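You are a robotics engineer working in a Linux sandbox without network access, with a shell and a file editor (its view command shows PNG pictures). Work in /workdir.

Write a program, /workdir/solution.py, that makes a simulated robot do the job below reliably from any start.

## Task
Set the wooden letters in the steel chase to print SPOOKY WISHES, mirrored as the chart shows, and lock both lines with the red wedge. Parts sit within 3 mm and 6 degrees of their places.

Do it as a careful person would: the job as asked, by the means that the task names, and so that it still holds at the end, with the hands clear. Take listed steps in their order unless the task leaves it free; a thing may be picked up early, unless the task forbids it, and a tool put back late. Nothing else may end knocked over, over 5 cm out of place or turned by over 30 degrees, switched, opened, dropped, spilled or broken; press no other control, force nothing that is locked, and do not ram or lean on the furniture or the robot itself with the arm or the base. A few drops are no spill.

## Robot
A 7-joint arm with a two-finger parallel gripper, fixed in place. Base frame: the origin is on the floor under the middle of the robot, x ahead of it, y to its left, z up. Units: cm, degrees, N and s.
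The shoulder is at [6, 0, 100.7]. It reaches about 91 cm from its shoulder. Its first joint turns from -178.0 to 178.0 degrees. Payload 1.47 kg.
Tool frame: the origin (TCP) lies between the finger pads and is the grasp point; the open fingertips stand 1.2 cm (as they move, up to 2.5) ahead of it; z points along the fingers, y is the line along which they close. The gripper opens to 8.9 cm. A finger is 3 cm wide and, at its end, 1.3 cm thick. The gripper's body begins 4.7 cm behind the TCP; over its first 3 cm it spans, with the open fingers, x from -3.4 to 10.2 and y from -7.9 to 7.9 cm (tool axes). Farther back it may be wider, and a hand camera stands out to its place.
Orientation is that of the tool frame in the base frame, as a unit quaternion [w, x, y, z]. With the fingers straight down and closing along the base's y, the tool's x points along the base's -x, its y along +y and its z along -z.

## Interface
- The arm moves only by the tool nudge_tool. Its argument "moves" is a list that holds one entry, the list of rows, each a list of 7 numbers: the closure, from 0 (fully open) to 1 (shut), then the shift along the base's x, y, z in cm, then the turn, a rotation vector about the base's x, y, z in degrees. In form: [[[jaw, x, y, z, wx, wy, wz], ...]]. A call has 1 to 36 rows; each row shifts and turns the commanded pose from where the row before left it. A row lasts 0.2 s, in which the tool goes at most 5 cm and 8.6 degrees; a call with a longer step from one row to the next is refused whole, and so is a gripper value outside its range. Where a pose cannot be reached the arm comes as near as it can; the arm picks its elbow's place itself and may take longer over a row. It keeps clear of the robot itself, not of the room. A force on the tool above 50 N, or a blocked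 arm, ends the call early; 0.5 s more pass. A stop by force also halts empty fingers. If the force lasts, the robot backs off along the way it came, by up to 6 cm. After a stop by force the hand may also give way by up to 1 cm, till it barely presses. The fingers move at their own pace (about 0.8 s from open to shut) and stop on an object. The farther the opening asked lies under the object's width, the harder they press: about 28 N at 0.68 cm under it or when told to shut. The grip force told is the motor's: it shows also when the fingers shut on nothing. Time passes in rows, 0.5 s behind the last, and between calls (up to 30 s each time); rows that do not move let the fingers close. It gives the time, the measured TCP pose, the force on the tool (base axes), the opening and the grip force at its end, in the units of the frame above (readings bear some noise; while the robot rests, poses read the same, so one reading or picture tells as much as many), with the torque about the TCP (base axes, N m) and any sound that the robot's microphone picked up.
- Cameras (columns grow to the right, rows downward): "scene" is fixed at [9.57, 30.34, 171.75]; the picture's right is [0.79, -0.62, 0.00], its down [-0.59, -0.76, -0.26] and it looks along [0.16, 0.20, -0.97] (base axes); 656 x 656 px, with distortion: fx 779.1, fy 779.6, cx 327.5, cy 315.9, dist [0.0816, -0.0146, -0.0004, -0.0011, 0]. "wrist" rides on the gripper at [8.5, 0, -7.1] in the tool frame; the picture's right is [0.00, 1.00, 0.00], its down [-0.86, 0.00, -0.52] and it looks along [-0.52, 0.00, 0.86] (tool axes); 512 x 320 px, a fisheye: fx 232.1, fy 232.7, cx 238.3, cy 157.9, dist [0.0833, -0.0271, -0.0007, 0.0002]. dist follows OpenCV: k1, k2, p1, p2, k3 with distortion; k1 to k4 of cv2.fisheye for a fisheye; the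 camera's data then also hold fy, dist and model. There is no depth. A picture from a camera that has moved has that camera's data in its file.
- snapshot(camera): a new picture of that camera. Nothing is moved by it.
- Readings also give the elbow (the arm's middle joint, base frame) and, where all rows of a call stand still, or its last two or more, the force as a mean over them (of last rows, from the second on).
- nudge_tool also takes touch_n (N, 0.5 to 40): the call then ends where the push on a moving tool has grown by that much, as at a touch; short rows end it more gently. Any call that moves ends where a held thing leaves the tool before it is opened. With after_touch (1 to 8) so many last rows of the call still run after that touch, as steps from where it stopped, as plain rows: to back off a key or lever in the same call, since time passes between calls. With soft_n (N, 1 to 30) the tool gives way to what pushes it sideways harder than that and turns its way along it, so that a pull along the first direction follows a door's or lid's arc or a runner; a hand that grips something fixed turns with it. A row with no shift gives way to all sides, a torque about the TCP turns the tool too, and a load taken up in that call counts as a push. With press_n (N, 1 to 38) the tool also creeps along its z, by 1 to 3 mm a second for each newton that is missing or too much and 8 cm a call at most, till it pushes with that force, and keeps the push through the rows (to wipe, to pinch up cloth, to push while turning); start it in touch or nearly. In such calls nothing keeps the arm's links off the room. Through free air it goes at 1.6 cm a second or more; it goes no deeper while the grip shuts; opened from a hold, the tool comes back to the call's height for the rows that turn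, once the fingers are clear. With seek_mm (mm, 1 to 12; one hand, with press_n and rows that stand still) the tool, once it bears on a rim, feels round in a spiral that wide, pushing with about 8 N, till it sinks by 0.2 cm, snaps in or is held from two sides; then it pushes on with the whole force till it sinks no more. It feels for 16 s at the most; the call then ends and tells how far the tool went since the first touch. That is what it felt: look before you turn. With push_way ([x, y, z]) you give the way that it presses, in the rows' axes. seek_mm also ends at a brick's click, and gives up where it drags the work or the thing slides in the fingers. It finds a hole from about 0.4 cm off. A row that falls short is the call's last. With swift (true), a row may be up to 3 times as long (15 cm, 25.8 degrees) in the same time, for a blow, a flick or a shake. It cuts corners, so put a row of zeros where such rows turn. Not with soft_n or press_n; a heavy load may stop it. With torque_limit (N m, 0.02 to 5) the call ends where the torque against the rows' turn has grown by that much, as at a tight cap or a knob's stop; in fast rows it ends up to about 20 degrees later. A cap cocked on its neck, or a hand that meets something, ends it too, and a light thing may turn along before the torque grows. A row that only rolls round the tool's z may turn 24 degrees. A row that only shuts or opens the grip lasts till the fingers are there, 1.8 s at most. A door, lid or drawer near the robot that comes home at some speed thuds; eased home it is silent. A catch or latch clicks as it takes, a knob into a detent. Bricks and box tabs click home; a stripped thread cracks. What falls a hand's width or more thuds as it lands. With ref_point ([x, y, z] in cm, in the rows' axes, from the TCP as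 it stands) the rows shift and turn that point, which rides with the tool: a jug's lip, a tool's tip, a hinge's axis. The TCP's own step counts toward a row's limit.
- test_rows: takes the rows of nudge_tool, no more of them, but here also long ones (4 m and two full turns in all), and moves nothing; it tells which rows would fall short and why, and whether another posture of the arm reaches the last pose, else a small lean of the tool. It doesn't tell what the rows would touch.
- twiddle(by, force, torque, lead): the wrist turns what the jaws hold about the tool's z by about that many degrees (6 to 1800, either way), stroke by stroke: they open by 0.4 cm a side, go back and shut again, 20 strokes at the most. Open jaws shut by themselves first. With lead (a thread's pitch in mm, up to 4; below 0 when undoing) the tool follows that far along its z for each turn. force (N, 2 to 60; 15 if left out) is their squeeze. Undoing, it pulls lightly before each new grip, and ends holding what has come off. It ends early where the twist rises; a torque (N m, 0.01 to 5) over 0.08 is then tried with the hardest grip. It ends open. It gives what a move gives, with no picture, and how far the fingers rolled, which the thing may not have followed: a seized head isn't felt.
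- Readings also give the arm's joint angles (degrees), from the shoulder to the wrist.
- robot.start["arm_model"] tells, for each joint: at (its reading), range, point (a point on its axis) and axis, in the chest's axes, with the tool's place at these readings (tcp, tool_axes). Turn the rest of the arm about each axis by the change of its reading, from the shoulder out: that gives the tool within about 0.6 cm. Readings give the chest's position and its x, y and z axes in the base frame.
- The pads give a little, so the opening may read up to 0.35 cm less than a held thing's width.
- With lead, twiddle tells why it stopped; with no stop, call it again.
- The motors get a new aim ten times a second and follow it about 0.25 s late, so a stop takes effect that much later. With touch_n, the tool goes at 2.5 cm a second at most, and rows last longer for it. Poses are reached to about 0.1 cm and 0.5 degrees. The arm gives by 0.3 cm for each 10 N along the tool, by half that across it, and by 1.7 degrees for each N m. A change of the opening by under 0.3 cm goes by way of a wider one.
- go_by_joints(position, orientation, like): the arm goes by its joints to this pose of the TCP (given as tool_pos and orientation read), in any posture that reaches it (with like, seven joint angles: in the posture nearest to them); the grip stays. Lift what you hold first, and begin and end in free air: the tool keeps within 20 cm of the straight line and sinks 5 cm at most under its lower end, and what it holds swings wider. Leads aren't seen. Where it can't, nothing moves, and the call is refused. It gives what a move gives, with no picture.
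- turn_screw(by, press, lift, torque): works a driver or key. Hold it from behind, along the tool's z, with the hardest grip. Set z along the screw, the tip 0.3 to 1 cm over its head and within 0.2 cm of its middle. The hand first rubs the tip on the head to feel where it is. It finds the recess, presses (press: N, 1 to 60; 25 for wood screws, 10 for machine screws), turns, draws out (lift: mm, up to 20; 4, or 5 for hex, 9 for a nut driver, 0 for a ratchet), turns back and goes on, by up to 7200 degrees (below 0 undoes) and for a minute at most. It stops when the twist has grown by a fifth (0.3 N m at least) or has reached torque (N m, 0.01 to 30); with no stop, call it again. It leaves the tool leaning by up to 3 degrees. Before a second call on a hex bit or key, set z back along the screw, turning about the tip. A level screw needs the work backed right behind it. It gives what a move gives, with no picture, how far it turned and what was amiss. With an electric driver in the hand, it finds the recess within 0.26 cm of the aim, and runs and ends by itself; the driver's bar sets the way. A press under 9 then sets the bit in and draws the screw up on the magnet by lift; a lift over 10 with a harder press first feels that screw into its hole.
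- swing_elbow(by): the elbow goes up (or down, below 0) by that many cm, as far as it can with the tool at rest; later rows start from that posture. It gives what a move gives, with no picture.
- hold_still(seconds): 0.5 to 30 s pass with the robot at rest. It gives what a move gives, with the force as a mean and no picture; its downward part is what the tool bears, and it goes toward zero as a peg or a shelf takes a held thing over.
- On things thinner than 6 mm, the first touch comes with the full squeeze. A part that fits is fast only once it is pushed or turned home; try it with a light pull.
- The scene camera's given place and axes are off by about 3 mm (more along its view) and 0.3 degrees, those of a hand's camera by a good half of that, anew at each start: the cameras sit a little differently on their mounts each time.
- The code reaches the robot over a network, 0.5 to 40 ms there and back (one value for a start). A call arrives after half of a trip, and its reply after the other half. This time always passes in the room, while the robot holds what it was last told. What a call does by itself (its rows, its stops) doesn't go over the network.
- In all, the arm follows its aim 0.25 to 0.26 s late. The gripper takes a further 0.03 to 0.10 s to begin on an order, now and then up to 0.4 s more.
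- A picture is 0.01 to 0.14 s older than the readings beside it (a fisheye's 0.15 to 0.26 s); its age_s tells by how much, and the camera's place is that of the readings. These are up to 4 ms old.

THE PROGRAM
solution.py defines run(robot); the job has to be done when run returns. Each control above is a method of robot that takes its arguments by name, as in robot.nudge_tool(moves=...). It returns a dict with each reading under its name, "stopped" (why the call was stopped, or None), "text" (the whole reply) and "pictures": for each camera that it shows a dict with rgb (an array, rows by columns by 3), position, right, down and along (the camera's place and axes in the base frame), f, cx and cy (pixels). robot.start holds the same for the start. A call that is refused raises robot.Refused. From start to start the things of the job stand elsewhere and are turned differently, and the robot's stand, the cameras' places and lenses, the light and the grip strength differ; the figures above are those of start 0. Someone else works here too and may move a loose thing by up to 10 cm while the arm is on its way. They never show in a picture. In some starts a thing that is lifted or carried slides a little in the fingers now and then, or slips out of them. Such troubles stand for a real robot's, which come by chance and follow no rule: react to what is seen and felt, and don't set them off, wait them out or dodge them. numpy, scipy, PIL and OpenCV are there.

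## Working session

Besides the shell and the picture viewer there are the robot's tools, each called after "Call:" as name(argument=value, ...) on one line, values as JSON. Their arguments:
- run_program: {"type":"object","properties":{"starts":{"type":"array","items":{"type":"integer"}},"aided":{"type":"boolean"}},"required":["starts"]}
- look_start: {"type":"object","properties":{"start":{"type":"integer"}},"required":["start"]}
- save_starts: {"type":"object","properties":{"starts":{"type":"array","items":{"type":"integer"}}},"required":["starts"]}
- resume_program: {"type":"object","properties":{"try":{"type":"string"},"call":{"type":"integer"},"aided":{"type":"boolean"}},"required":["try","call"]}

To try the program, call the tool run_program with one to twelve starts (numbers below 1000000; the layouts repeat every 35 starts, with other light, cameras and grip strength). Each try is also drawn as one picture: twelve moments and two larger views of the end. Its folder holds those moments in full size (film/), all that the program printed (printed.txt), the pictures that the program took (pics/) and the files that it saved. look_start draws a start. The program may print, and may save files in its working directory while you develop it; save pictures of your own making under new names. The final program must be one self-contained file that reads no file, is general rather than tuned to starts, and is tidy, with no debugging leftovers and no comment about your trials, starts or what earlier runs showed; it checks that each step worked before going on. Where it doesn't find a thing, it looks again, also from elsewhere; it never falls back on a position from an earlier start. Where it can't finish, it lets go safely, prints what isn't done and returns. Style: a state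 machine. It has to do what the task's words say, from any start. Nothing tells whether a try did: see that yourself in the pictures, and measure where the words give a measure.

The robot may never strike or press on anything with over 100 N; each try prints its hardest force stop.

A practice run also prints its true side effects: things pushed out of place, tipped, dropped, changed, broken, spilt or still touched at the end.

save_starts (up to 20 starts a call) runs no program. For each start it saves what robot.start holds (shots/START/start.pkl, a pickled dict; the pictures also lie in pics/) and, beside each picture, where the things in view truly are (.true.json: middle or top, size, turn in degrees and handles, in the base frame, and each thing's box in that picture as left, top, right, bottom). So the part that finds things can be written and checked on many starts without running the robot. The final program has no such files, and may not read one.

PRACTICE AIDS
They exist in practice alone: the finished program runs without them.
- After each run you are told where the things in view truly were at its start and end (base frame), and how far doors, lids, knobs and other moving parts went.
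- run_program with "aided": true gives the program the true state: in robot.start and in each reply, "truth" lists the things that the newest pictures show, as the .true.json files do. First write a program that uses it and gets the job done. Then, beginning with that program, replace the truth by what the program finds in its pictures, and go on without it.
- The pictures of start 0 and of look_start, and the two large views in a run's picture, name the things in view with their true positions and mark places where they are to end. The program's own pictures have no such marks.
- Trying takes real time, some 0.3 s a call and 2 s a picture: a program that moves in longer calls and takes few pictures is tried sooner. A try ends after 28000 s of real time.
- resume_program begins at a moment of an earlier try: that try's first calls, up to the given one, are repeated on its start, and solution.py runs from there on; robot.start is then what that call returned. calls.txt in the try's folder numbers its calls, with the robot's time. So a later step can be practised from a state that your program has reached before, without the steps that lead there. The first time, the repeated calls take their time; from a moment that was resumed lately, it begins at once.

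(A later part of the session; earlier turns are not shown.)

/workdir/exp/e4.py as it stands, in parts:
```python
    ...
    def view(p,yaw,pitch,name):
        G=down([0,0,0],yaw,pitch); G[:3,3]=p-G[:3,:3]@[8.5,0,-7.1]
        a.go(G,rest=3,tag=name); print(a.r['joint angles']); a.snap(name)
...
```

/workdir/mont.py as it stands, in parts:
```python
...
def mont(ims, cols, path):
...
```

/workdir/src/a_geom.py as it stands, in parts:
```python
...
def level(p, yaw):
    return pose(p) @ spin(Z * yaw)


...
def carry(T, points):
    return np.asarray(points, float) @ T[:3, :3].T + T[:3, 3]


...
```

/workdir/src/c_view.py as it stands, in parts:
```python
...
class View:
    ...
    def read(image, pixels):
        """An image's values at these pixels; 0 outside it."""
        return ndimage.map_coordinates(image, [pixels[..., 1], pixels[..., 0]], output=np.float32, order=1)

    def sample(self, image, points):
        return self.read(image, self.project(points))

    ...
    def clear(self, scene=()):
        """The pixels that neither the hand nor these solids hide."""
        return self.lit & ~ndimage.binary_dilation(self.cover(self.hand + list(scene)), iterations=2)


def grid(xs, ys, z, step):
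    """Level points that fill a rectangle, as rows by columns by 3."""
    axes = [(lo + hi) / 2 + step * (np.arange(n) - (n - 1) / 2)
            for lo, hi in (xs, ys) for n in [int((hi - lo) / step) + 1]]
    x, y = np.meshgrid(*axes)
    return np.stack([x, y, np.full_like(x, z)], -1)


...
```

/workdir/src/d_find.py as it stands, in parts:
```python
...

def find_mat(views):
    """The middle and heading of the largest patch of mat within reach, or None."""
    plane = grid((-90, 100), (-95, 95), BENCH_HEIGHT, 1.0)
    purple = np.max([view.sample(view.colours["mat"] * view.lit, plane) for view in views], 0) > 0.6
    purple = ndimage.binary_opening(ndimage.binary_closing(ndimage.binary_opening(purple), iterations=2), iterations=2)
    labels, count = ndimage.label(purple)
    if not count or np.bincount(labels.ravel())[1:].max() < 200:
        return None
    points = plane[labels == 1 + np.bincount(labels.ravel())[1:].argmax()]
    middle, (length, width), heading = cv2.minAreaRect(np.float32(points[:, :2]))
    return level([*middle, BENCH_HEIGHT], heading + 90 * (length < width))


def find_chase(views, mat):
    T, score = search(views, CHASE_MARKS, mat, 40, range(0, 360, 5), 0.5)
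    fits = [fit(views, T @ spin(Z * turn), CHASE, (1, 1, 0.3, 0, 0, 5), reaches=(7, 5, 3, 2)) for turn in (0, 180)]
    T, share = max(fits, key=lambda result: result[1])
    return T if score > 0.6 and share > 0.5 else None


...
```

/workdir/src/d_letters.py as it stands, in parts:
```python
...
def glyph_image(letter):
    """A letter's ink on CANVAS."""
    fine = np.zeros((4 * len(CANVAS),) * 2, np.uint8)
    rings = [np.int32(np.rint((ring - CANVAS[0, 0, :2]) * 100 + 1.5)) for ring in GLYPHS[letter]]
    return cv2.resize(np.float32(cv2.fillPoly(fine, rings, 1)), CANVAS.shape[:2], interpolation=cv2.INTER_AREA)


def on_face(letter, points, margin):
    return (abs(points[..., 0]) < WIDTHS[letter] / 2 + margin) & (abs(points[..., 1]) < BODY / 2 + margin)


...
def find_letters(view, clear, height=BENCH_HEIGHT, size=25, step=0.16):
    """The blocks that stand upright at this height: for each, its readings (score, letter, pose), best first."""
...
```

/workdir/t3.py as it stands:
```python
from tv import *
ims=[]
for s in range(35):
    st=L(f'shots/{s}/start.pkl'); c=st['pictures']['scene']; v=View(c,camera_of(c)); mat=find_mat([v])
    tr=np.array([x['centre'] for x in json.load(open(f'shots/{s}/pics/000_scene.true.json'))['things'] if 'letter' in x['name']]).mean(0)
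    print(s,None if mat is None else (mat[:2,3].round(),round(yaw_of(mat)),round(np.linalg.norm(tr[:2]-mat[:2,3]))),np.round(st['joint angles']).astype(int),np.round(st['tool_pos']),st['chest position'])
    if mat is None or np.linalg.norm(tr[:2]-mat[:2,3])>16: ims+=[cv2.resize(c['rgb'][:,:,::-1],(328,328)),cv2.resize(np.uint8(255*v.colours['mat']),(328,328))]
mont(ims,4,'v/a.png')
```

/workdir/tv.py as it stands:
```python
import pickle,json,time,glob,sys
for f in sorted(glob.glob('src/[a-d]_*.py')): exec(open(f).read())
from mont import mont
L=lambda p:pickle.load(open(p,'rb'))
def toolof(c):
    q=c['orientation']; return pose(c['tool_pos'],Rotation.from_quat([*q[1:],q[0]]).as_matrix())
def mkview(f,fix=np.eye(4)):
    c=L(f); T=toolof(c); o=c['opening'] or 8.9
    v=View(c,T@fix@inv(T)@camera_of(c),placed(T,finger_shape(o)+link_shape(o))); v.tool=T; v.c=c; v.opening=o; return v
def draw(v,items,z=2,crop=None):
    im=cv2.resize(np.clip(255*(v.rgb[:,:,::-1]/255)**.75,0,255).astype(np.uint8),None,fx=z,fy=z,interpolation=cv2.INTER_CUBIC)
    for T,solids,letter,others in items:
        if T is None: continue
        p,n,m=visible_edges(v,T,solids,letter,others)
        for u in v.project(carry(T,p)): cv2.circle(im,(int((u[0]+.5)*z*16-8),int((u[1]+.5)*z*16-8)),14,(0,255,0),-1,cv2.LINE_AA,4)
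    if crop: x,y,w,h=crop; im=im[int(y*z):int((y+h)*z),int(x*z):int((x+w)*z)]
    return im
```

View /workdir/v/a.png

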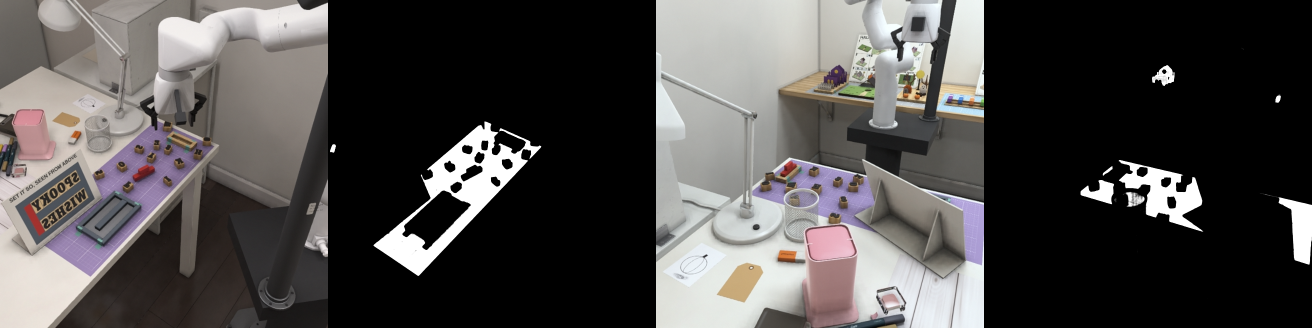

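```bash
cd /workdir && python - <<'E'
s=open('src/d_find.py').read()
a=s.index('def find_mat'); b=s.index('def find_chase')
s=s[:a]+'''def find_mat(views):
    """The middle and heading of the mat within reach, or None."""
    plane = grid((-85, 95), (-90, 90), BENCH_HEIGHT, 1.0)
    purple = np.max([view.sample(view.colours["mat"] * view.lit, plane) for view in views], 0) > 0.6
    purple = ndimage.binary_closing(ndimage.binary_opening(purple), iterations=5)
    labels, count = ndimage.label(ndimage.binary_opening(purple, iterations=3))
    if not count:
        return None
    nearness = np.linalg.norm(plane - views[0].eye, axis=2) ** -3 * (np.hypot(*plane[..., :2].T).T < 85)
    points = plane[labels == 1 + ndimage.sum(nearness, labels, range(1, count + 1)).argmax()]
    middle, (length, width), heading = cv2.minAreaRect(np.float32(points[:, :2]))
    return level([*middle, BENCH_HEIGHT], heading + 90 * (length < width)) if len(points) > 200 else None


'''+s[b:]
open('src/d_find.py','w').write(s)
E
python t3.py | cut -c1-40 | tr '\n' ';'; echo; python t2.py
```

```text
0 (array([36., 52.]), 135, 4) [  43  -12;1 (array([49., 45.]), 135, 2) [  72   56;2 (array([48., 48.]), 135, 1) [  70  -19;3 (array([58., 24.]), 90, 2) [  49    1 ;4 (array([36., 60.]), 135, 12) [  56  -3;5 (array([32., 49.]), 135, 3) [  49    0;6 (array([47., 48.]), 135, 1) [  48    1;7 (array([32., 50.]), 135, 4) [100 -16  ;8 (array([41., 47.]), 135, 2) [  42  -11;9 (array([37., 37.]), 135, 4) [  66   -2;10 (array([40., 34.]), 135, 2) [  80    ;11 (array([42., 32.]), 135, 3) [  44  -1;12 (array([41., 41.]), 135, 1) [  39    ;13 (array([39., 35.]), 135, 1) [  39    ;14 (array([32., 55.]), 135, 6) [103   6 ;15 (array([33., 41.]), 135, 4) [  45   -;16 (array([38., 36.]), 135, 0) [  44  -1;17 (array([21.,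 53.]), 135, 6) [105  -7 ;18 (array([25., 49.]), 135, 3) [  69   -;19 (array([36., 52.]), 135, 1) [  66  -3;20 (array([33., 48.]), 135, 4) [  77   -;21 (array([36., 46.]), 135, 1) [  63  -2;22 (array([31., 58.]), 135, 2) [ 98   6 ;23 (array([34., 54.]), 135, 3) [  60  -1;24 (array([46., 48.]), 135, 4) [  64    ;25 (array([42., 47.]), 135, 2) [  49  -2;26 (array([40., 48.]), 135, 9) [  72   -;27 (array([37., 44.]), 135, 1) [  55    ;28 (array([40., 48.]), 135, 1) [  53  -1;29 (array([30., 44.]), 135, 1) [  96  -2;30 (array([38., 43.]), 135, 2) [  77  -2;31 (array([39., 43.]), 135, 4) [  58  -1;32 (array([68., -1.]), 90, 2) [  63  -34;33 (array([40., 48.]), 135, 8) [  27    ;34 (array([38., 51.]), 135, 9) [  45   -;
1 12 54 sc 0.95/0.81 d 0.29/0.68 yaw 0.6/4.4 mar 0.04 S 14 14 bad [('s0', 'O', 'O', np.float64(0.8), 12)] fp [('s0', 'K', np.float64(0.8), array([39., -1.])), ('s0', 'K', np.float64(0.78), array([39.,  4.])), ('s0', 'I', np.float64(0.77), array([23., 14.])), ('s0', 'O', np.float64(0.82), array([36., -2.])), ('s0', 'P', np.float64(0.82), array([41.,  5.])), ('s0', 'I', np.float64(0.77), array([41., -1.])), ('s1', 'P', np.float64(0.85), array([39., -1.])), ('s1', 'Y', np.float64(0.83), array([39.,  4.])), ('s1', 'P', np.float64(0.86), array([35.,  5.])), ('s1', 'K', np.float64(0.86), array([36., -2.])), ('s1', 'I', np.float64(0.75), array([30., -6.])), ('s1', 'O', np.float64(0.78), array([41., -2.])), ('s1', 'Y', np.float64(0.76), array([39.,  4.])), ('s1', 'P', np.float64(0.79), array([41.,  5.])), ('s2', 'K', np.float64(0.89), array([36., -2.])), ('s2', 'Y', np.float64(0.84), array([39., -1.])), ('s2', 'Y', np.float64(0.8), array([39.,  4.])), ('s2', 'P', np.float64(0.87), array([36.,  5.])), ('s2', 'P', np.float64(0.82), array([41.,  5.])), ('s2', 'Y', np.float64(0.8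), array([41., -1.])), ('s2', 'Y', np.float64(0.8), array([39.,  1.])), ('s2', 'I', np.float64(0.79), array([21.,  7.])), ('s2', 'Y', np.float64(0.77), array([41.,  2.])), ('t0', 'K', np.float64(0.9), array([35., -2.])), ('t0', 'Y', np.float64(0.86), array([38., -1.])), ('t0', 'P', np.float64(0.88), array([35.,  5.])), ('t0', 'Y', np.float64(0.79), array([38.,  4.])), ('t0', 'I', np.float64(0.79), array([29., -6.])), ('t0', 'P', np.float64(0.81), array([41.,  5.])), ('t0', 'Y', np.float64(0.81), array([41., -1.])), ('t0', 'I', np.float64(0.77), array([28., -1.])), ('t0', 'I', np.float64(0.76), array([18., -3.])), ('t0', 'Y', np.float64(0.81), array([38.,  1.])), ('t0', 'I', np.float64(0.77), array([20.,  7.])), ('t0', 'Y', np.float64(0.76), array([41.,  2.])), ('t0', 'Y', np.float64(0.77), array([38.,  9.])), ('t0', 'I', np.float64(0.78), array([21.,  2.])), ('t1', 'Y', np.float64(0.85), array([38.,  4.])), ('t1', 'P', np.float64(0.8), array([38., -1.])), ('t1', 'P', np.float64(0.88), array([36., -1.])), ('t1', 'O', np.float64(0.85), array([35.,  5.])), ('t1', 'P', np.float64(0.82), array([41.,  5.])), ('t1', 'Y', np.float64(0.83), array([41., -1.])), ('t1', 'I', np.float64(0.78), array([28., -1.])), ('t1', 'Y', np.float64(0.77), array([41.,  2.])), ('t1', 'P', np.float64(0.76), array([38.,  8.])), ('t1', 'Y', np.float64(0.75), array([38.,  1.])), ('t2', 'H', np.float64(0.77), array([39., -1.])), ('t2', 'K', np.float64(0.75), array([39.,  4.])), ('t2', 'O', np.float64(0.82), array([36., -2.])), ('t2', 'P', np.float64(0.81), array([41.,  4.])), ('t2', 'I', np.float64(0.75), array([41., -1.]))] 10.2
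3 12 47 sc 0.95/0.86 d 0.18/0.33 yaw 0.5/6.3 mar 0.04 S 11 11 bad [('s0', 'O', 'O', np.float64(0.9), 16)] fp [('s0', 'I', np.float64(0.79), array([14.,  2.])), ('s0', 'E', np.float64(0.81), array([29.,  8.])), ('s0', 'I', np.float64(0.75), array([16., 13.])), ('s0', 'I', np.float64(0.76), array([24.,  7.])), ('s0', 'I', np.float64(0.75), array([23., -4.])), ('s1', 'Y', np.float64(0.82), array([39.,  4.])), ('s1', 'P', np.float64(0.84), array([39., -1.])), ('s1', 'O', np.float64(0.87), array([36.,  5.])), ('s1', 'P', np.float64(0.82), array([36., -2.])), ('s1', 'I', np.float64(0.81), array([33., -3.])), ('s1', 'Y', np.float64(0.76), array([41., -1.])), ('s1', 'I', np.float64(0.8), array([20., -6.])), ('s1', 'P', np.float64(0.75), array([41.,  5.])), ('s2', 'K', np.float64(0.82), array([39., -1.])), ('s2', 'K', np.float64(0.77), array([39.,  4.])), ('s2', 'I', np.float64(0.81), array([20., 14.])), ('s2', 'I', np.float64(0.81), array([26., 12.])), ('s2', 'I', np.float64(0.77), array([13., -4.])), ('s2', 'P', np.float64(0.84), array([41.,  5.])), ('s2', 'I', np.float64(0.79), array([41., -1.])), ('s2', 'O', np.float64(0.83), array([36.,  5.])), ('t0', 'K', np.float64(0.76), array([39.,  4.])), ('t0', 'H', np.float64(0.77), array([39., -1.])), ('t0', 'I', np.float64(0.79), array([19.,  2.])), ('t0', 'I', np.float64(0.78), array([13., -5.])), ('t0', 'P', np.float64(0.81), array([42.,  5.])), ('t0', 'P', np.float64(0.79), array([36.,  5.])), ('t0', 'I', np.float64(0.75), array([42., -1.])), ('t0', 'P', np.float64(0.78), array([37., -1.])), ('t1', 'Y', np.float64(0.81), array([39.,  4.])), ('t1', 'Y', np.float64(0.83), array([39., -1.])), ('t1', 'P', np.float64(0.86), array([36.,  5.])), ('t1', 'P', np.float64(0.87), array([36., -1.])), ('t1', 'P', np.float64(0.8), array([41.,  5.])),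 ('t1', 'I', np.float64(0.79), array([20., -6.])), ('t1', 'Y', np.float64(0.81), array([41., -1.])), ('t1', 'Y', np.float64(0.77), array([41.,  0.])), ('t1', 'Y', np.float64(0.78), array([39.,  2.])), ('t1', 'P', np.float64(0.78), array([33., -3.])), ('t1', 'I', np.float64(0.76), array([23., -5.])), ('t2', 'P', np.float64(0.83), array([15., 12.])), ('t2', 'I', np.float64(0.79), array([14.,  2.])), ('t2', 'I', np.float64(0.75), array([23., -5.])), ('t2', 'I', np.float64(0.82), array([23.,  7.])), ('t2', 'I', np.float64(0.79), array([22., 13.])), ('t2', 'P', np.float64(0.75), array([23.,  5.]))] 9.0
4 12 53 sc 0.94/0.83 d 0.38/0.64 yaw 0.9/4.8 mar 0.06 S 12 13 bad [] fp [('s0', 'H', np.float64(0.79), array([39.,  4.])), ('s0', 'I', np.float64(0.85), array([18., 14.])), ('s0', 'K', np.float64(0.8), array([39., -1.])), ('s0', 'I', np.float64(0.78), array([17., -5.])), ('s0', 'P', np.float64(0.82), array([42., -1.])), ('s0', 'I', np.float64(0.77), array([21.,  1.])), ('s0', 'O', np.float64(0.81), array([36.,  5.])), ('s0', 'I', np.float64(0.76), array([41.,  6.])), ('s0', 'O', np.float64(0.77), array([36., -2.])), ('s1', 'E', np.float64(0.78), array([39.,  4.])), ('s1', 'P', np.float64(0.78), array([39., -1.])), ('s1', 'P', np.float64(0.84), array([36.,  5.])), ('s1', 'P', np.float64(0.83), array([41., -2.])), ('s1', 'P', np.float64(0.84), array([36., -1.])), ('s1', 'I', np.float64(0.76), array([30.,  0.])), ('s1', 'P', np.float64(0.78), array([41.,  7.])), ('s2', 'Y', np.float64(0.8), array([38.,  4.])), ('s2', 'P', np.float64(0.8), array([38., -1.])), ('s2', 'O', np.float64(0.9), array([35., -2.])), ('s2', 'O', np.float64(0.89), array([35.,  5.])), ('s2', 'I', np.float64(0.76), array([22.,  2.])), ('s2', 'I', np.float64(0.79), array([18., -4.])), ('s2', 'I', np.float64(0.76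), array([17., -0.])), ('s2', 'I', np.float64(0.78), array([14., -5.])), ('s2', 'Y', np.float64(0.76), array([38.,  2.])), ('s2', 'P', np.float64(0.76), array([15., 14.])), ('t0', 'Y', np.float64(0.76), array([34.,  5.])), ('t0', 'E', np.float64(0.84), array([21.,  2.])), ('t0', 'P', np.float64(0.79), array([38., -1.])), ('t0', 'O', np.float64(0.91), array([35., -2.])), ('t0', 'I', np.float64(0.8), array([28., -0.])), ('t0', 'Y', np.float64(0.8), array([38.,  4.])), ('t0', 'I', np.float64(0.76), array([16., -0.])), ('t0', 'I', np.float64(0.77), array([13., -5.])), ('t0', 'I', np.float64(0.75), array([16.,  6.])), ('t0', 'S', np.float64(0.76), array([18., -4.])), ('t0', 'Y', np.float64(0.75), array([38.,  2.])), ('t1', 'Y', np.float64(0.82), array([38.,  4.])), ('t1', 'P', np.float64(0.78), array([39., -1.])), ('t1', 'P', np.float64(0.83), array([36., -2.])), ('t1', 'P', np.float64(0.85), array([35.,  5.])), ('t1', 'P', np.float64(0.8), array([41., -2.])), ('t1', 'I', np.float64(0.8), array([30.,  0.])), ('t1', 'P', np.float64(0.76), array([40., -4.])), ('t2', 'I', np.float64(0.81), array([20.,  7.])), ('t2', 'K', np.float64(0.76), array([39., -1.])), ('t2', 'P', np.float64(0.79), array([41., -1.])), ('t2', 'P', np.float64(0.77), array([37., -1.]))] 8.2
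5 12 53 sc 0.94/0.85 d 0.16/0.46 yaw 0.9/12.0 mar 0.03 S 11 11 bad [('s2', 'S', 'Y', np.float64(0.83), 6)] fp [('s0', 'H', np.float64(0.81), array([39., -1.])), ('s0', 'K', np.float64(0.77), array([39.,  4.])), ('s0', 'I', np.float64(0.85), array([12.,  8.])), ('s0', 'I', np.float64(0.81), array([17., -5.])), ('s0', 'I', np.float64(0.86), array([12., -5.])), ('s0', 'P', np.float64(0.83), array([16., 16.])), ('s0', 'O', np.float64(0.82), array([36.,  5.])), ('s0', 'K', np.float64(0.75), array([36., -2.])), ('s0', 'P', np.float64(0.8), array([41.,  5.])), ('s1', 'P', np.float64(0.86), array([36.,  5.])), ('s1', 'Y', np.float64(0.81), array([39.,  4.])), ('s1', 'P', np.float64(0.82), array([39., -1.])), ('s1', 'P', np.float64(0.86), array([36., -1.])), ('s1', 'P', np.float64(0.8), array([41., 10.])), ('s1', 'P', np.float64(0.75), array([41.,  5.])), ('s1', 'P', np.float64(0.78), array([37., 11.])), ('s1', 'P', np.float64(0.75), array([42.,  1.])), ('s1', 'Y', np.float64(0.8), array([38., -6.])), ('s2', 'P', np.float64(0.81), array([39.,  4.])), ('s2', 'O', np.float64(0.93), array([36.,  5.])), ('s2', 'O', np.float64(0.89), array([36., -2.])), ('s2', 'Y', np.float64(0.84), array([41.,  5.])), ('s2', 'P', np.float64(0.79), array([30.,  8.])), ('s2', 'P', np.float64(0.8), array([32., -4.])), ('s2', 'Y', np.float64(0.77), array([ 9., -4.])), ('s2', 'P', np.float64(0.77), array([36., 12.])), ('s2', 'Y', np.float64(0.78), array([39.,  1.])), ('s2', 'Y', np.float64(0.79), array([41.,  5.])), ('s2', 'Y', np.float64(0.77), array([39.,  0.])), ('t0', 'S', np.float64(0.93), array([36.,  5.])), ('t0', 'S', np.float64(0.91), array([36., -2.])), ('t0', 'P', np.float64(0.77), array([29.,  8.])), ('t0', 'I', np.float64(0.82), array([31., -4.])), ('t0', 'P', np.float64(0.85), array([39.,  4.])),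 ('t0', 'Y', np.float64(0.77), array([39.,  2.])), ('t0', 'Y', np.float64(0.76), array([39.,  1.])), ('t1', 'P', np.float64(0.85), array([36.,  5.])), ('t1', 'E', np.float64(0.81), array([39.,  4.])), ('t1', 'P', np.float64(0.83), array([39., -1.])), ('t1', 'P', np.float64(0.87), array([36., -1.])), ('t1', 'I', np.float64(0.77), array([11.,  8.])), ('t1', 'W', np.float64(0.83), array([41., 10.])), ('t1', 'P', np.float64(0.82), array([41.,  5.])), ('t1', 'I', np.float64(0.82), array([32., -4.])), ('t1', 'Y', np.float64(0.77), array([39.,  3.])), ('t1', 'P', np.float64(0.78), array([37., -6.])), ('t2', 'P', np.float64(0.84), array([17., -5.])), ('t2', 'H', np.float64(0.77), array([39., -1.])), ('t2', 'K', np.float64(0.79), array([39.,  4.])), ('t2', 'I', np.float64(0.85), array([12.,  8.])), ('t2', 'I', np.float64(0.8), array([12., -5.])), ('t2', 'O', np.float64(0.78), array([36.,  5.])), ('t2', 'P', np.float64(0.78), array([41.,  5.])), ('t2', 'O', np.float64(0.77), array([36., -2.])), ('t2', 'I', np.float64(0.81), array([38., -6.]))] 10.7
15 12 51 sc 0.95/0.78 d 0.16/0.27 yaw 0.8/9.9 mar 0.00 S 12 12 bad [('t0', 'O', 'O', np.float64(0.97), 12)] fp [('s0', 'K', np.float64(0.82), array([39., -1.])), ('s0', 'I', np.float64(0.83), array([15., 12.])), ('s0', 'K', np.float64(0.77), array([39.,  4.])), ('s0', 'P', np.float64(0.81), array([13., -1.])), ('s0', 'I', np.float64(0.88), array([11., 12.])), ('s0', 'P', np.float64(0.81), array([36., -2.])), ('s0', 'I', np.float64(0.8), array([11.,  7.])), ('s0', 'I', np.float64(0.8), array([41., -1.])), ('s0', 'P', np.float64(0.82), array([41.,  5.])), ('s1', 'Y', np.float64(0.83), array([39.,  4.])), ('s1', 'P', np.float64(0.82), array([39., -1.])), ('s1', 'O', np.float64(0.83), array([36., -2.])), ('s1', 'I', np.float64(0.84), array([36.,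  5.])), ('s1', 'I', np.float64(0.77), array([33.,  3.])), ('s1', 'I', np.float64(0.85), array([30., -4.])), ('s1', 'P', np.float64(0.75), array([11., 12.])), ('s1', 'Y', np.float64(0.78), array([39.,  2.])), ('s1', 'P', np.float64(0.79), array([41.,  5.])), ('s1', 'I', np.float64(0.76), array([35., 13.])), ('s1', 'Y', np.float64(0.78), array([41., -1.])), ('s1', 'Y', np.float64(0.75), array([41.,  1.])), ('s1', 'I', np.float64(0.75), array([19., -4.])), ('s2', 'Y', np.float64(0.84), array([38.,  4.])), ('s2', 'P', np.float64(0.91), array([35., -1.])), ('s2', 'I', np.float64(0.91), array([29., -4.])), ('s2', 'P', np.float64(0.86), array([35.,  5.])), ('s2', 'Y', np.float64(0.84), array([40.,  5.])), ('s2', 'P', np.float64(0.81), array([19.,  4.])), ('s2', 'I', np.float64(0.82), array([14.,  2.])), ('s2', 'P', np.float64(0.86), array([32.,  3.])), ('s2', 'Y', np.float64(0.78), array([41.,  3.])), ('s2', 'P', np.float64(0.82), array([12., 12.])), ('s2', 'I', np.float64(0.83), array([38., -1.])), ('s2', 'Y', np.float64(0.79), array([38.,  4.])), ('s2', 'P', np.float64(0.8), array([22., 11.])), ('t0', 'O', np.float64(0.92), array([35., -2.])), ('t0', 'P', np.float64(0.84), array([38.,  4.])), ('t0', 'O', np.float64(0.88), array([35.,  5.])), ('t0', 'Y', np.float64(0.84), array([38., -1.])), ('t0', 'S', np.float64(0.88), array([29., -4.])), ('t0', 'Y', np.float64(0.78), array([23., -4.])), ('t0', 'S', np.float64(0.83), array([20.,  4.])), ('t0', 'Y', np.float64(0.78), array([34.,  1.])), ('t0', 'I', np.float64(0.76), array([14.,  2.])), ('t0', 'P', np.float64(0.8), array([31.,  3.])), ('t0', 'Y', np.float64(0.8), array([38.,  2.])), ('t0', 'P', np.float64(0.85), array([12., 12.])), ('t1', 'Y', np.float64(0.85), array([39., -1.])), ('t1', 'Y', np.float64(0.83), array([39.,  4.])),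 ('t1', 'P', np.float64(0.84), array([35.,  5.])), ('t1', 'K', np.float64(0.84), array([36., -2.])), ('t1', 'P', np.float64(0.85), array([41.,  5.])), ('t1', 'I', np.float64(0.81), array([30., -4.])), ('t1', 'Y', np.float64(0.83), array([41., -1.])), ('t1', 'P', np.float64(0.75), array([32.,  3.])), ('t1', 'Y', np.float64(0.79), array([41.,  1.])), ('t1', 'I', np.float64(0.76), array([35., 13.])), ('t1', 'Y', np.float64(0.78), array([39.,  2.])), ('t2', 'I', np.float64(0.93), array([12., 12.])), ('t2', 'K', np.float64(0.81), array([39., -1.])), ('t2', 'K', np.float64(0.8), array([39.,  4.])), ('t2', 'P', np.float64(0.83), array([13., -1.])), ('t2', 'I', np.float64(0.84), array([12.,  7.])), ('t2', 'I', np.float64(0.77), array([21., -5.])), ('t2', 'I', np.float64(0.79), array([19.,  1.])), ('t2', 'P', np.float64(0.82), array([41.,  4.])), ('t2', 'P', np.float64(0.78), array([37., -1.])), ('t2', 'P', np.float64(0.76), array([37.,  4.]))] 9.4
< truncated lines 7-8 >
...8), array([27.,  3.])), ('s0', 'I', np.float64(0.8), array([21.,  6.])), ('s0', 'I', np.float64(0.85), array([31.,  2.])), ('s0', 'Y', np.float64(0.76), array([26., -4.])), ('s0', 'Y', np.float64(0.77), array([38.,  1.])), ('s0', 'P', np.float64(0.82), array([35., -1.])), ('s1', 'P', np.float64(0.8), array([39., -1.])), ('s1', 'Y', np.float64(0.78), array([39.,  4.])), ('s1', 'P', np.float64(0.85), array([36.,  5.])), ('s1', 'P', np.float64(0.83), array([36., -1.])), ('s1', 'I', np.float64(0.79), array([31., 14.])), ('s1', 'P', np.float64(0.76), array([39., 10.])), ('s1', 'Y', np.float64(0.75), array([39.,  1.])), ('s2', 'I', np.float64(0.82), array([25., 13.])), ('s2', 'H', np.float64(0.82), array([39., -1.])), ('s2', 'I', np.float64(0.8), array([17., 12.])), ('s2', 'I', np.float64(0.81), array([ 8., 11.])),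 ('s2', 'P', np.float64(0.81), array([36., -2.])), ('s2', 'P', np.float64(0.78), array([36.,  5.])), ('s2', 'P', np.float64(0.83), array([41.,  5.])), ('t0', 'P', np.float64(0.82), array([17., 12.])), ('t0', 'K', np.float64(0.8), array([39.,  4.])), ('t0', 'H', np.float64(0.76), array([39., -1.])), ('t0', 'P', np.float64(0.81), array([ 8., 10.])), ('t0', 'P', np.float64(0.8), array([42.,  5.])), ('t0', 'I', np.float64(0.75), array([42., -1.])), ('t0', 'P', np.float64(0.77), array([37., -1.])), ('t0', 'P', np.float64(0.76), array([36.,  5.])), ('t1', 'Y', np.float64(0.83), array([39., -1.])), ('t1', 'Y', np.float64(0.8), array([39.,  4.])), ('t1', 'O', np.float64(0.84), array([36., -2.])), ('t1', 'P', np.float64(0.85), array([35.,  5.])), ('t1', 'P', np.float64(0.78), array([41.,  5.])), ('t1', 'S', np.float64(0.78), array([32.,  2.])), ('t1', 'Y', np.float64(0.78), array([41., -1.])), ('t1', 'Y', np.float64(0.77), array([39.,  2.])), ('t1', 'Y', np.float64(0.75), array([41.,  1.])), ('t2', 'S', np.float64(0.91), array([35., -2.])), ('t2', 'Y', np.float64(0.8), array([38.,  4.])), ('t2', 'O', np.float64(0.88), array([35.,  5.])), ('t2', 'P', np.float64(0.8), array([38., -1.])), ('t2', 'P', np.float64(0.77), array([14., 11.])), ('t2', 'Y', np.float64(0.77), array([30., 13.])), ('t2', 'Y', np.float64(0.76), array([38.,  2.]))] 6.2
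22 12 49 sc 0.95/0.76 d 0.24/0.49 yaw 0.9/6.0 mar 0.02 S 11 11 bad [('s0', 'S', 'H', np.float64(0.8), 86), ('s0', 'O', 'O', np.float64(0.88), -25), ('t1', 'S', 'H', np.float64(0.76), 81), ('t2', 'S', 'K', np.float64(0.81), -5), ('t2', 'O', 'O', np.float64(0.9), 81)] fp [('s0', 'I', np.float64(0.83), array([18.,  7.])), ('s0', 'O', np.float64(0.89), array([35.,  5.])), ('s0', 'I', np.float64(0.75), array([20., -4.])), ('s0', 'P', np.float64(0.85), array([36., -2.])), ('s0', 'I', np.float64(0.77), array([32., -4.])), ('s0', 'I', np.float64(0.83), array([16., 15.])), ('s0', 'I', np.float64(0.77), array([16.,  1.])), ('s0', 'I', np.float64(0.77), array([ 9., -5.])), ('s0', 'Y', np.float64(0.78), array([24., -3.])), ('s0', 'P', np.float64(0.81), array([23.,  2.])), ('s1', 'P', np.float64(0.85), array([36.,  5.])), ('s1', 'Y', np.float64(0.79), array([39.,  3.])), ('s1', 'I', np.float64(0.81), array([33., -4.])), ('s1', 'P', np.float64(0.79), array([36., -2.])), ('s2', 'I', np.float64(0.81), array([14., 13.])), ('s2', 'I', np.float64(0.81), array([12.,  7.])), ('s2', 'I', np.float64(0.75), array([12., -5.])), ('s2', 'O', np.float64(0.85), array([37.,  5.])), ('s2', 'Y', np.float64(0.86), array([41., -1.])), ('s2', 'P', np.float64(0.8), array([20., 15.])), ('s2', 'Y', np.float64(0.76), array([39.,  3.])), ('s2', 'Y', np.float64(0.81), array([41.,  5.])), ('t0', 'I', np.float64(0.81), array([22.,  7.])), ('t0', 'P', np.float64(0.82), array([12.,  7.])), ('t0', 'P', np.float64(0.79), array([36.,  4.])), ('t0', 'P', np.float64(0.82), array([41.,  4.])), ('t0', 'Y', np.float64(0.8), array([41., -1.])), ('t0', 'Y', np.float64(0.76), array([39.,  1.])), ('t1', 'P', np.float64(0.87), array([35.,  5.])), ('t1', 'P', np.float64(0.78), array([36., -2.])), ('t1', 'I', np.float64(0.76), array([33.,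 -5.])), ('t2', 'O', np.float64(0.94), array([35.,  5.])), ('t2', 'P', np.float64(0.84), array([35., -2.])), ('t2', 'I', np.float64(0.79), array([ 9., -5.])), ('t2', 'I', np.float64(0.77), array([15.,  1.])), ('t2', 'P', np.float64(0.77), array([32., -4.])), ('t2', 'S', np.float64(0.76), array([18.,  7.])), ('t2', 'P', np.float64(0.76), array([24., -3.])), ('t2', 'P', np.float64(0.81), array([23.,  2.])), ('t2', 'P', np.float64(0.76), array([32., -6.]))] 7.5
25 12 51 sc 0.95/0.84 d 0.33/0.81 yaw 1.0/9.7 mar 0.02 S 11 11 bad [('s2', 'S', 'Y', np.float64(0.85), -171), ('t0', 'S', 'Y', np.float64(0.81), -167), ('t0', 'P', 'Y', np.float64(0.75), -107)] fp [('s0', 'I', np.float64(0.84), array([14.,  0.])), ('s0', 'I', np.float64(0.81), array([19., 12.])), ('s0', 'P', np.float64(0.84), array([39., -1.])), ('s0', 'E', np.float64(0.82), array([39.,  4.])), ('s0', 'O', np.float64(0.85), array([36.,  5.])), ('s0', 'I', np.float64(0.76), array([14., 12.])), ('s0', 'I', np.float64(0.79), array([24., 14.])), ('s0', 'P', np.float64(0.83), array([41.,  5.])), ('s0', 'I', np.float64(0.79), array([41., -1.])), ('s0', 'Y', np.float64(0.82), array([36., -1.])), ('s0', 'I', np.float64(0.75), array([31., -2.])), ('s0', 'I', np.float64(0.77), array([34., 11.])), ('s0', 'Y', np.float64(0.79), array([36.,  2.])), ('s0', 'O', np.float64(0.76), array([40., -4.])), ('s0', 'I', np.float64(0.75), array([35., -4.])), ('s1', 'P', np.float64(0.87), array([39.,  4.])), ('s1', 'P', np.float64(0.87), array([39., -1.])), ('s1', 'P', np.float64(0.92), array([36., -2.])), ('s1', 'O', np.float64(0.89), array([36.,  5.])), ('s1', 'P', np.float64(0.87), array([39., -5.])), ('s1', 'P', np.float64(0.82), array([41.,  5.])), ('s1', 'Y', np.float64(0.75), array([39.,  2.])), ('s1', 'Y', np.float64(0.8), array([41.,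 -1.])), ('s1', 'Y', np.float64(0.77), array([41.,  1.])), ('s1', 'P', np.float64(0.78), array([32., -5.])), ('s1', 'Y', np.float64(0.84), array([36., -1.])), ('s2', 'P', np.float64(0.94), array([36.,  6.])), ('s2', 'P', np.float64(0.95), array([35., -2.])), ('s2', 'Y', np.float64(0.86), array([38.,  4.])), ('s2', 'I', np.float64(0.84), array([15.,  6.])), ('s2', 'I', np.float64(0.83), array([21.,  6.])), ('s2', 'P', np.float64(0.91), array([32., -4.])), ('s2', 'I', np.float64(0.82), array([21.,  1.])), ('s2', 'I', np.float64(0.8), array([26., -2.])), ('s2', 'P', np.float64(0.82), array([38., -1.])), ('s2', 'Y', np.float64(0.84), array([40.,  5.])), ('s2', 'Y', np.float64(0.79), array([38.,  1.])), ('s2', 'I', np.float64(0.81), array([15., 12.])), ('s2', 'P', np.float64(0.83), array([30., 12.])), ('s2', 'I', np.float64(0.77), array([11.,  1.])), ('s2', 'P', np.float64(0.77), array([21., 14.])), ('s2', 'Y', np.float64(0.77), array([27.,  5.])), ('t0', 'Y', np.float64(0.91), array([38., -1.])), ('t0', 'P', np.float64(0.92), array([35.,  6.])), ('t0', 'P', np.float64(0.93), array([34., -2.])), ('t0', 'Y', np.float64(0.87), array([38.,  4.])), ('t0', 'I', np.float64(0.87), array([11.,  1.])), ('t0', 'I', np.float64(0.84), array([15.,  6.])), ('t0', 'P', np.float64(0.84), array([21.,  1.])), ('t0', 'I', np.float64(0.82), array([20.,  6.])), ('t0', 'Y', np.float64(0.77), array([25., -2.])), ('t0', 'Y', np.float64(0.77), array([27.,  4.])), ('t0', 'I', np.float64(0.82), array([15., 12.])), ('t0', 'P', np.float64(0.84), array([29., 11.])), ('t0', 'P', np.float64(0.76), array([20., 14.])), ('t0', 'P', np.float64(0.82), array([31., -4.])), ('t0', 'Y', np.float64(0.8), array([38.,  3.])), ('t1', 'P', np.float64(0.91), array([35., -2.])), ('t1', 'P', np.float64(0.87), array([36.,  6.])),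 ('t1', 'Y', np.float64(0.86), array([39., -1.])), ('t1', 'Y', np.float64(0.83), array([38.,  4.])), ('t1', 'P', np.float64(0.86), array([41.,  5.])), ('t1', 'I', np.float64(0.88), array([38., -5.])), ('t1', 'Y', np.float64(0.84), array([41., -1.])), ('t1', 'I', np.float64(0.81), array([31., 10.])), ('t1', 'Y', np.float64(0.79), array([41.,  1.])), ('t1', 'I', np.float64(0.78), array([26., -2.])), ('t1', 'I', np.float64(0.8), array([32., -4.])), ('t1', 'Y', np.float64(0.8), array([39.,  3.])), ('t2', 'I', np.float64(0.86), array([19.,  6.])), ('t2', 'P', np.float64(0.84), array([19., 12.])), ('t2', 'K', np.float64(0.79), array([39.,  4.])), ('t2', 'K', np.float64(0.79), array([39., -1.])), ('t2', 'I', np.float64(0.86), array([14.,  0.])), ('t2', 'P', np.float64(0.82), array([41.,  5.])), ('t2', 'O', np.float64(0.75), array([36.,  5.])), ('t2', 'I', np.float64(0.79), array([41., -1.])), ('t2', 'Y', np.float64(0.77), array([14., 11.])), ('t2', 'P', np.float64(0.81), array([39., -5.]))] 8.4
26 12 55 sc 0.95/0.81 d 0.53/0.88 yaw 0.9/9.7 mar 0.04 S 11 12 bad [] fp [('s0', 'P', np.float64(0.89), array([35., -1.])), ('s0', 'I', np.float64(0.84), array([18.,  5.])), ('s0', 'Y', np.float64(0.8), array([38.,  4.])), ('s0', 'O', np.float64(0.88), array([35.,  5.])), ('s0', 'I', np.float64(0.81), array([25.,  4.])), ('s0', 'Y', np.float64(0.85), array([41.,  5.])), ('s0', 'P', np.float64(0.76), array([20., -3.])), ('s0', 'P', np.float64(0.78), array([38., -1.])), ('s0', 'I', np.float64(0.79), array([15., -2.])), ('s0', 'Y', np.float64(0.77), array([38.,  2.])), ('s1', 'P', np.float64(0.81), array([39., -1.])), ('s1', 'Y', np.float64(0.79), array([39.,  4.])), ('s1', 'O', np.float64(0.85), array([36.,  5.])), ('s1', 'I', np.float64(0.88), array([36., -5.])), ('s1', 'P', np.float64(0.83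), array([36., -2.])), ('s2', 'K', np.float64(0.82), array([39., -1.])), ('s2', 'I', np.float64(0.78), array([15.,  1.])), ('s2', 'I', np.float64(0.77), array([18., 12.])), ('s2', 'O', np.float64(0.8), array([36.,  5.])), ('s2', 'P', np.float64(0.8), array([37., -1.])), ('s2', 'P', np.float64(0.78), array([41.,  5.])), ('t0', 'K', np.float64(0.75), array([39.,  4.])), ('t0', 'O', np.float64(0.8), array([36.,  5.])), ('t0', 'P', np.float64(0.8), array([41.,  5.])), ('t0', 'O', np.float64(0.8), array([36., -2.])), ('t1', 'Y', np.float64(0.82), array([38.,  4.])), ('t1', 'P', np.float64(0.85), array([35.,  5.])), ('t1', 'P', np.float64(0.87), array([36., -1.])), ('t1', 'P', np.float64(0.8), array([39., -1.])), ('t1', 'P', np.float64(0.79), array([41.,  5.])), ('t1', 'I', np.float64(0.77), array([29.,  7.])), ('t1', 'I', np.float64(0.76), array([25.,  3.])), ('t2', 'S', np.float64(0.91), array([35.,  5.])), ('t2', 'O', np.float64(0.93), array([35., -2.])), ('t2', 'P', np.float64(0.81), array([38., -1.])), ('t2', 'P', np.float64(0.8), array([38.,  4.])), ('t2', 'I', np.float64(0.8), array([10.,  6.])), ('t2', 'P', np.float64(0.83), array([24.,  4.])), ('t2', 'P', np.float64(0.82), array([18.,  4.])), ('t2', 'I', np.float64(0.8), array([15., -2.])), ('t2', 'Y', np.float64(0.76), array([38.,  2.])), ('t2', 'P', np.float64(0.78), array([34., -5.]))] 8.6
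29 12 53 sc 0.96/0.78 d 0.21/0.67 yaw 1.4/9.1 mar 0.01 S 13 14 bad [('s0', 'S', 'W', np.float64(0.77), -178), ('t2', 'S', 'W', np.float64(0.78), -179)] fp [('s0', 'K', np.float64(0.83), array([39., -1.])), ('s0', 'I', np.float64(0.86), array([21., 14.])), ('s0', 'K', np.float64(0.8), array([39.,  4.])), ('s0', 'P', np.float64(0.78), array([36.,  5.])), ('s0', 'Y', np.float64(0.75), array([39., -4.])), ('s0', 'P', np.float64(0.83), array([42.,  5.])), ('s0', 'O', np.float64(0.75), array([36., -2.])), ('s1', 'P', np.float64(0.87), array([36.,  6.])), ('s1', 'Y', np.float64(0.83), array([39.,  4.])), ('s1', 'P', np.float64(0.85), array([39., -1.])), ('s1', 'P', np.float64(0.79), array([36., -2.])), ('s1', 'Y', np.float64(0.76), array([38., -4.])), ('s1', 'P', np.float64(0.83), array([37., 10.])), ('s1', 'P', np.float64(0.79), array([41.,  5.])), ('s1', 'Y', np.float64(0.77), array([33.,  4.])), ('s1', 'Y', np.float64(0.76), array([40., -4.])), ('s1', 'Y', np.float64(0.76), array([42., -1.])), ('s2', 'Y', np.float64(0.84), array([39.,  4.])), ('s2', 'P', np.float64(0.85), array([36.,  6.])), ('s2', 'I', np.float64(0.84), array([23.,  4.])), ('s2', 'Y', np.float64(0.85), array([41.,  5.])), ('s2', 'I', np.float64(0.84), array([18., 14.])), ('s2', 'O', np.float64(0.86), array([36., -2.])), ('s2', 'P', np.float64(0.85), array([26., 14.])), ('s2', 'P', np.float64(0.82), array([36., 10.])), ('s2', 'I', np.float64(0.79), array([14., 10.])), ('s2', 'I', np.float64(0.82), array([11., -4.])), ('s2', 'Y', np.float64(0.86), array([29., -6.])), ('s2', 'Y', np.float64(0.83), array([41.,  5.])), ('s2', 'Y', np.float64(0.77), array([33.,  4.])), ('s2', 'Y', np.float64(0.78), array([39.,  2.])), ('t0', 'I', np.float64(0.86), array([36.,  6.])), ('t0', 'S', np.float64(0.9), array([36., -2.])),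 ('t0', 'P', np.float64(0.85), array([24., -2.])), ('t0', 'I', np.float64(0.83), array([11., -4.])), ('t0', 'P', np.float64(0.83), array([14.,  9.])), ('t0', 'Y', np.float64(0.76), array([19.,  9.])), ('t0', 'P', np.float64(0.84), array([39.,  5.])), ('t0', 'P', np.float64(0.81), array([26., 13.])), ('t0', 'Y', np.float64(0.76), array([23.,  4.])), ('t0', 'P', np.float64(0.77), array([18., 14.])), ('t0', 'Y', np.float64(0.77), array([39.,  2.])), ('t0', 'Y', np.float64(0.76), array([35.,  1.])), ('t1', 'Y', np.float64(0.84), array([39., -0.])), ('t1', 'Y', np.float64(0.82), array([39.,  4.])), ('t1', 'P', np.float64(0.84), array([36.,  6.])), ('t1', 'O', np.float64(0.84), array([36., -2.])), ('t1', 'P', np.float64(0.82), array([41.,  5.])), ('t1', 'Y', np.float64(0.81), array([40., -4.])), ('t1', 'P', np.float64(0.79), array([36., 10.])), ('t1', 'Y', np.float64(0.78), array([39.,  2.])), ('t1', 'I', np.float64(0.76), array([29., -5.])), ('t1', 'Y', np.float64(0.77), array([41.,  1.])), ('t1', 'Y', np.float64(0.79), array([41., -1.])), ('t1', 'Y', np.float64(0.78), array([41.,  5.])), ('t2', 'K', np.float64(0.82), array([39., -1.])), ('t2', 'K', np.float64(0.8), array([39.,  4.])), ('t2', 'I', np.float64(0.78), array([24., 10.])), ('t2', 'P', np.float64(0.77), array([18., 10.])), ('t2', 'I', np.float64(0.8), array([15., -5.])), ('t2', 'P', np.float64(0.81), array([42.,  5.]))] 9.1Traceback (most recent call last):
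  File "/workdir/t3.py", line 8, in <module>
    mont(ims,4,'v/a.png')
    ~~~~^^^^^^^^^^^^^^^^^
  File "/workdir/mont.py", line 3, in mont
    h=max(i.shape[0] for i in ims); w=max(i.shape[1] for i in ims)
ValueError: max() iterable argument is empty
Traceback (most recent call last):
  File "/workdir/t2.py", line 17, in <module>
    for rd in find_letters(v,v.clear(placed(K,CHART))):
                             ~~~~~~~^^^^^^^^^^^^^^^^^
  File "<string>", line 92, in clear
  File "<string>", line 86, in cover
  File "<string>", line 38, in carry
TypeError: 'NoneType' object is not subscriptable
```

```bash
cd /workdir && cat > t3.py <<'E'
from t2 import *
ims=[]
for s,n,crop in ((1,'t1',(230,10,250,160)),(25,'t2',(130,0,250,160)),(29,'t2',(130,0,250,160))):
    v=mkview(f'runs/010_start{s}/{n}.pkl'); x,y,w,h=crop
    ims.append(draw(v,[],2,crop))
    R,G,B=np.moveaxis(v.rgb,2,0)
    for im in (R, 128+2*(R-B), np.clip(R+1.2*np.maximum(R-B-10,0),0,175)*1.4):
        ims.append(cv2.resize(np.uint8(np.clip(im,0,255))[y:y+h,x:x+w],None,fx=2,fy=2,interpolation=cv2.INTER_CUBIC))
mont(ims,4,'v/a.png')
s=1;v=mkview(f'runs/010_start{s}/t2.pkl')
for rd in find_letters(v,v.clear())[:4]:
    sc,l,T=rd[0]; g=glyph_image(l); core=cv2.erode(g,np.ones((7,7)))>.99; wood=(cv2.dilate(g,np.ones((5,5)))<.01)&on_face(l,CANVAS,-.05)
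    print(l,[[int(np.median(v.sample(v.rgb[...,c],carry(T,CANVAS[m])))) for c in range(3)] for m in (core,wood)])
E
python t3.py
```

```text
W [[68, 66, 66], [168, 147, 126]]
S [[42, 39, 37], [132, 113, 98]]
P [[73, 71, 70], [185, 162, 137]]
H [[96, 79, 57], [155, 132, 99]]
```

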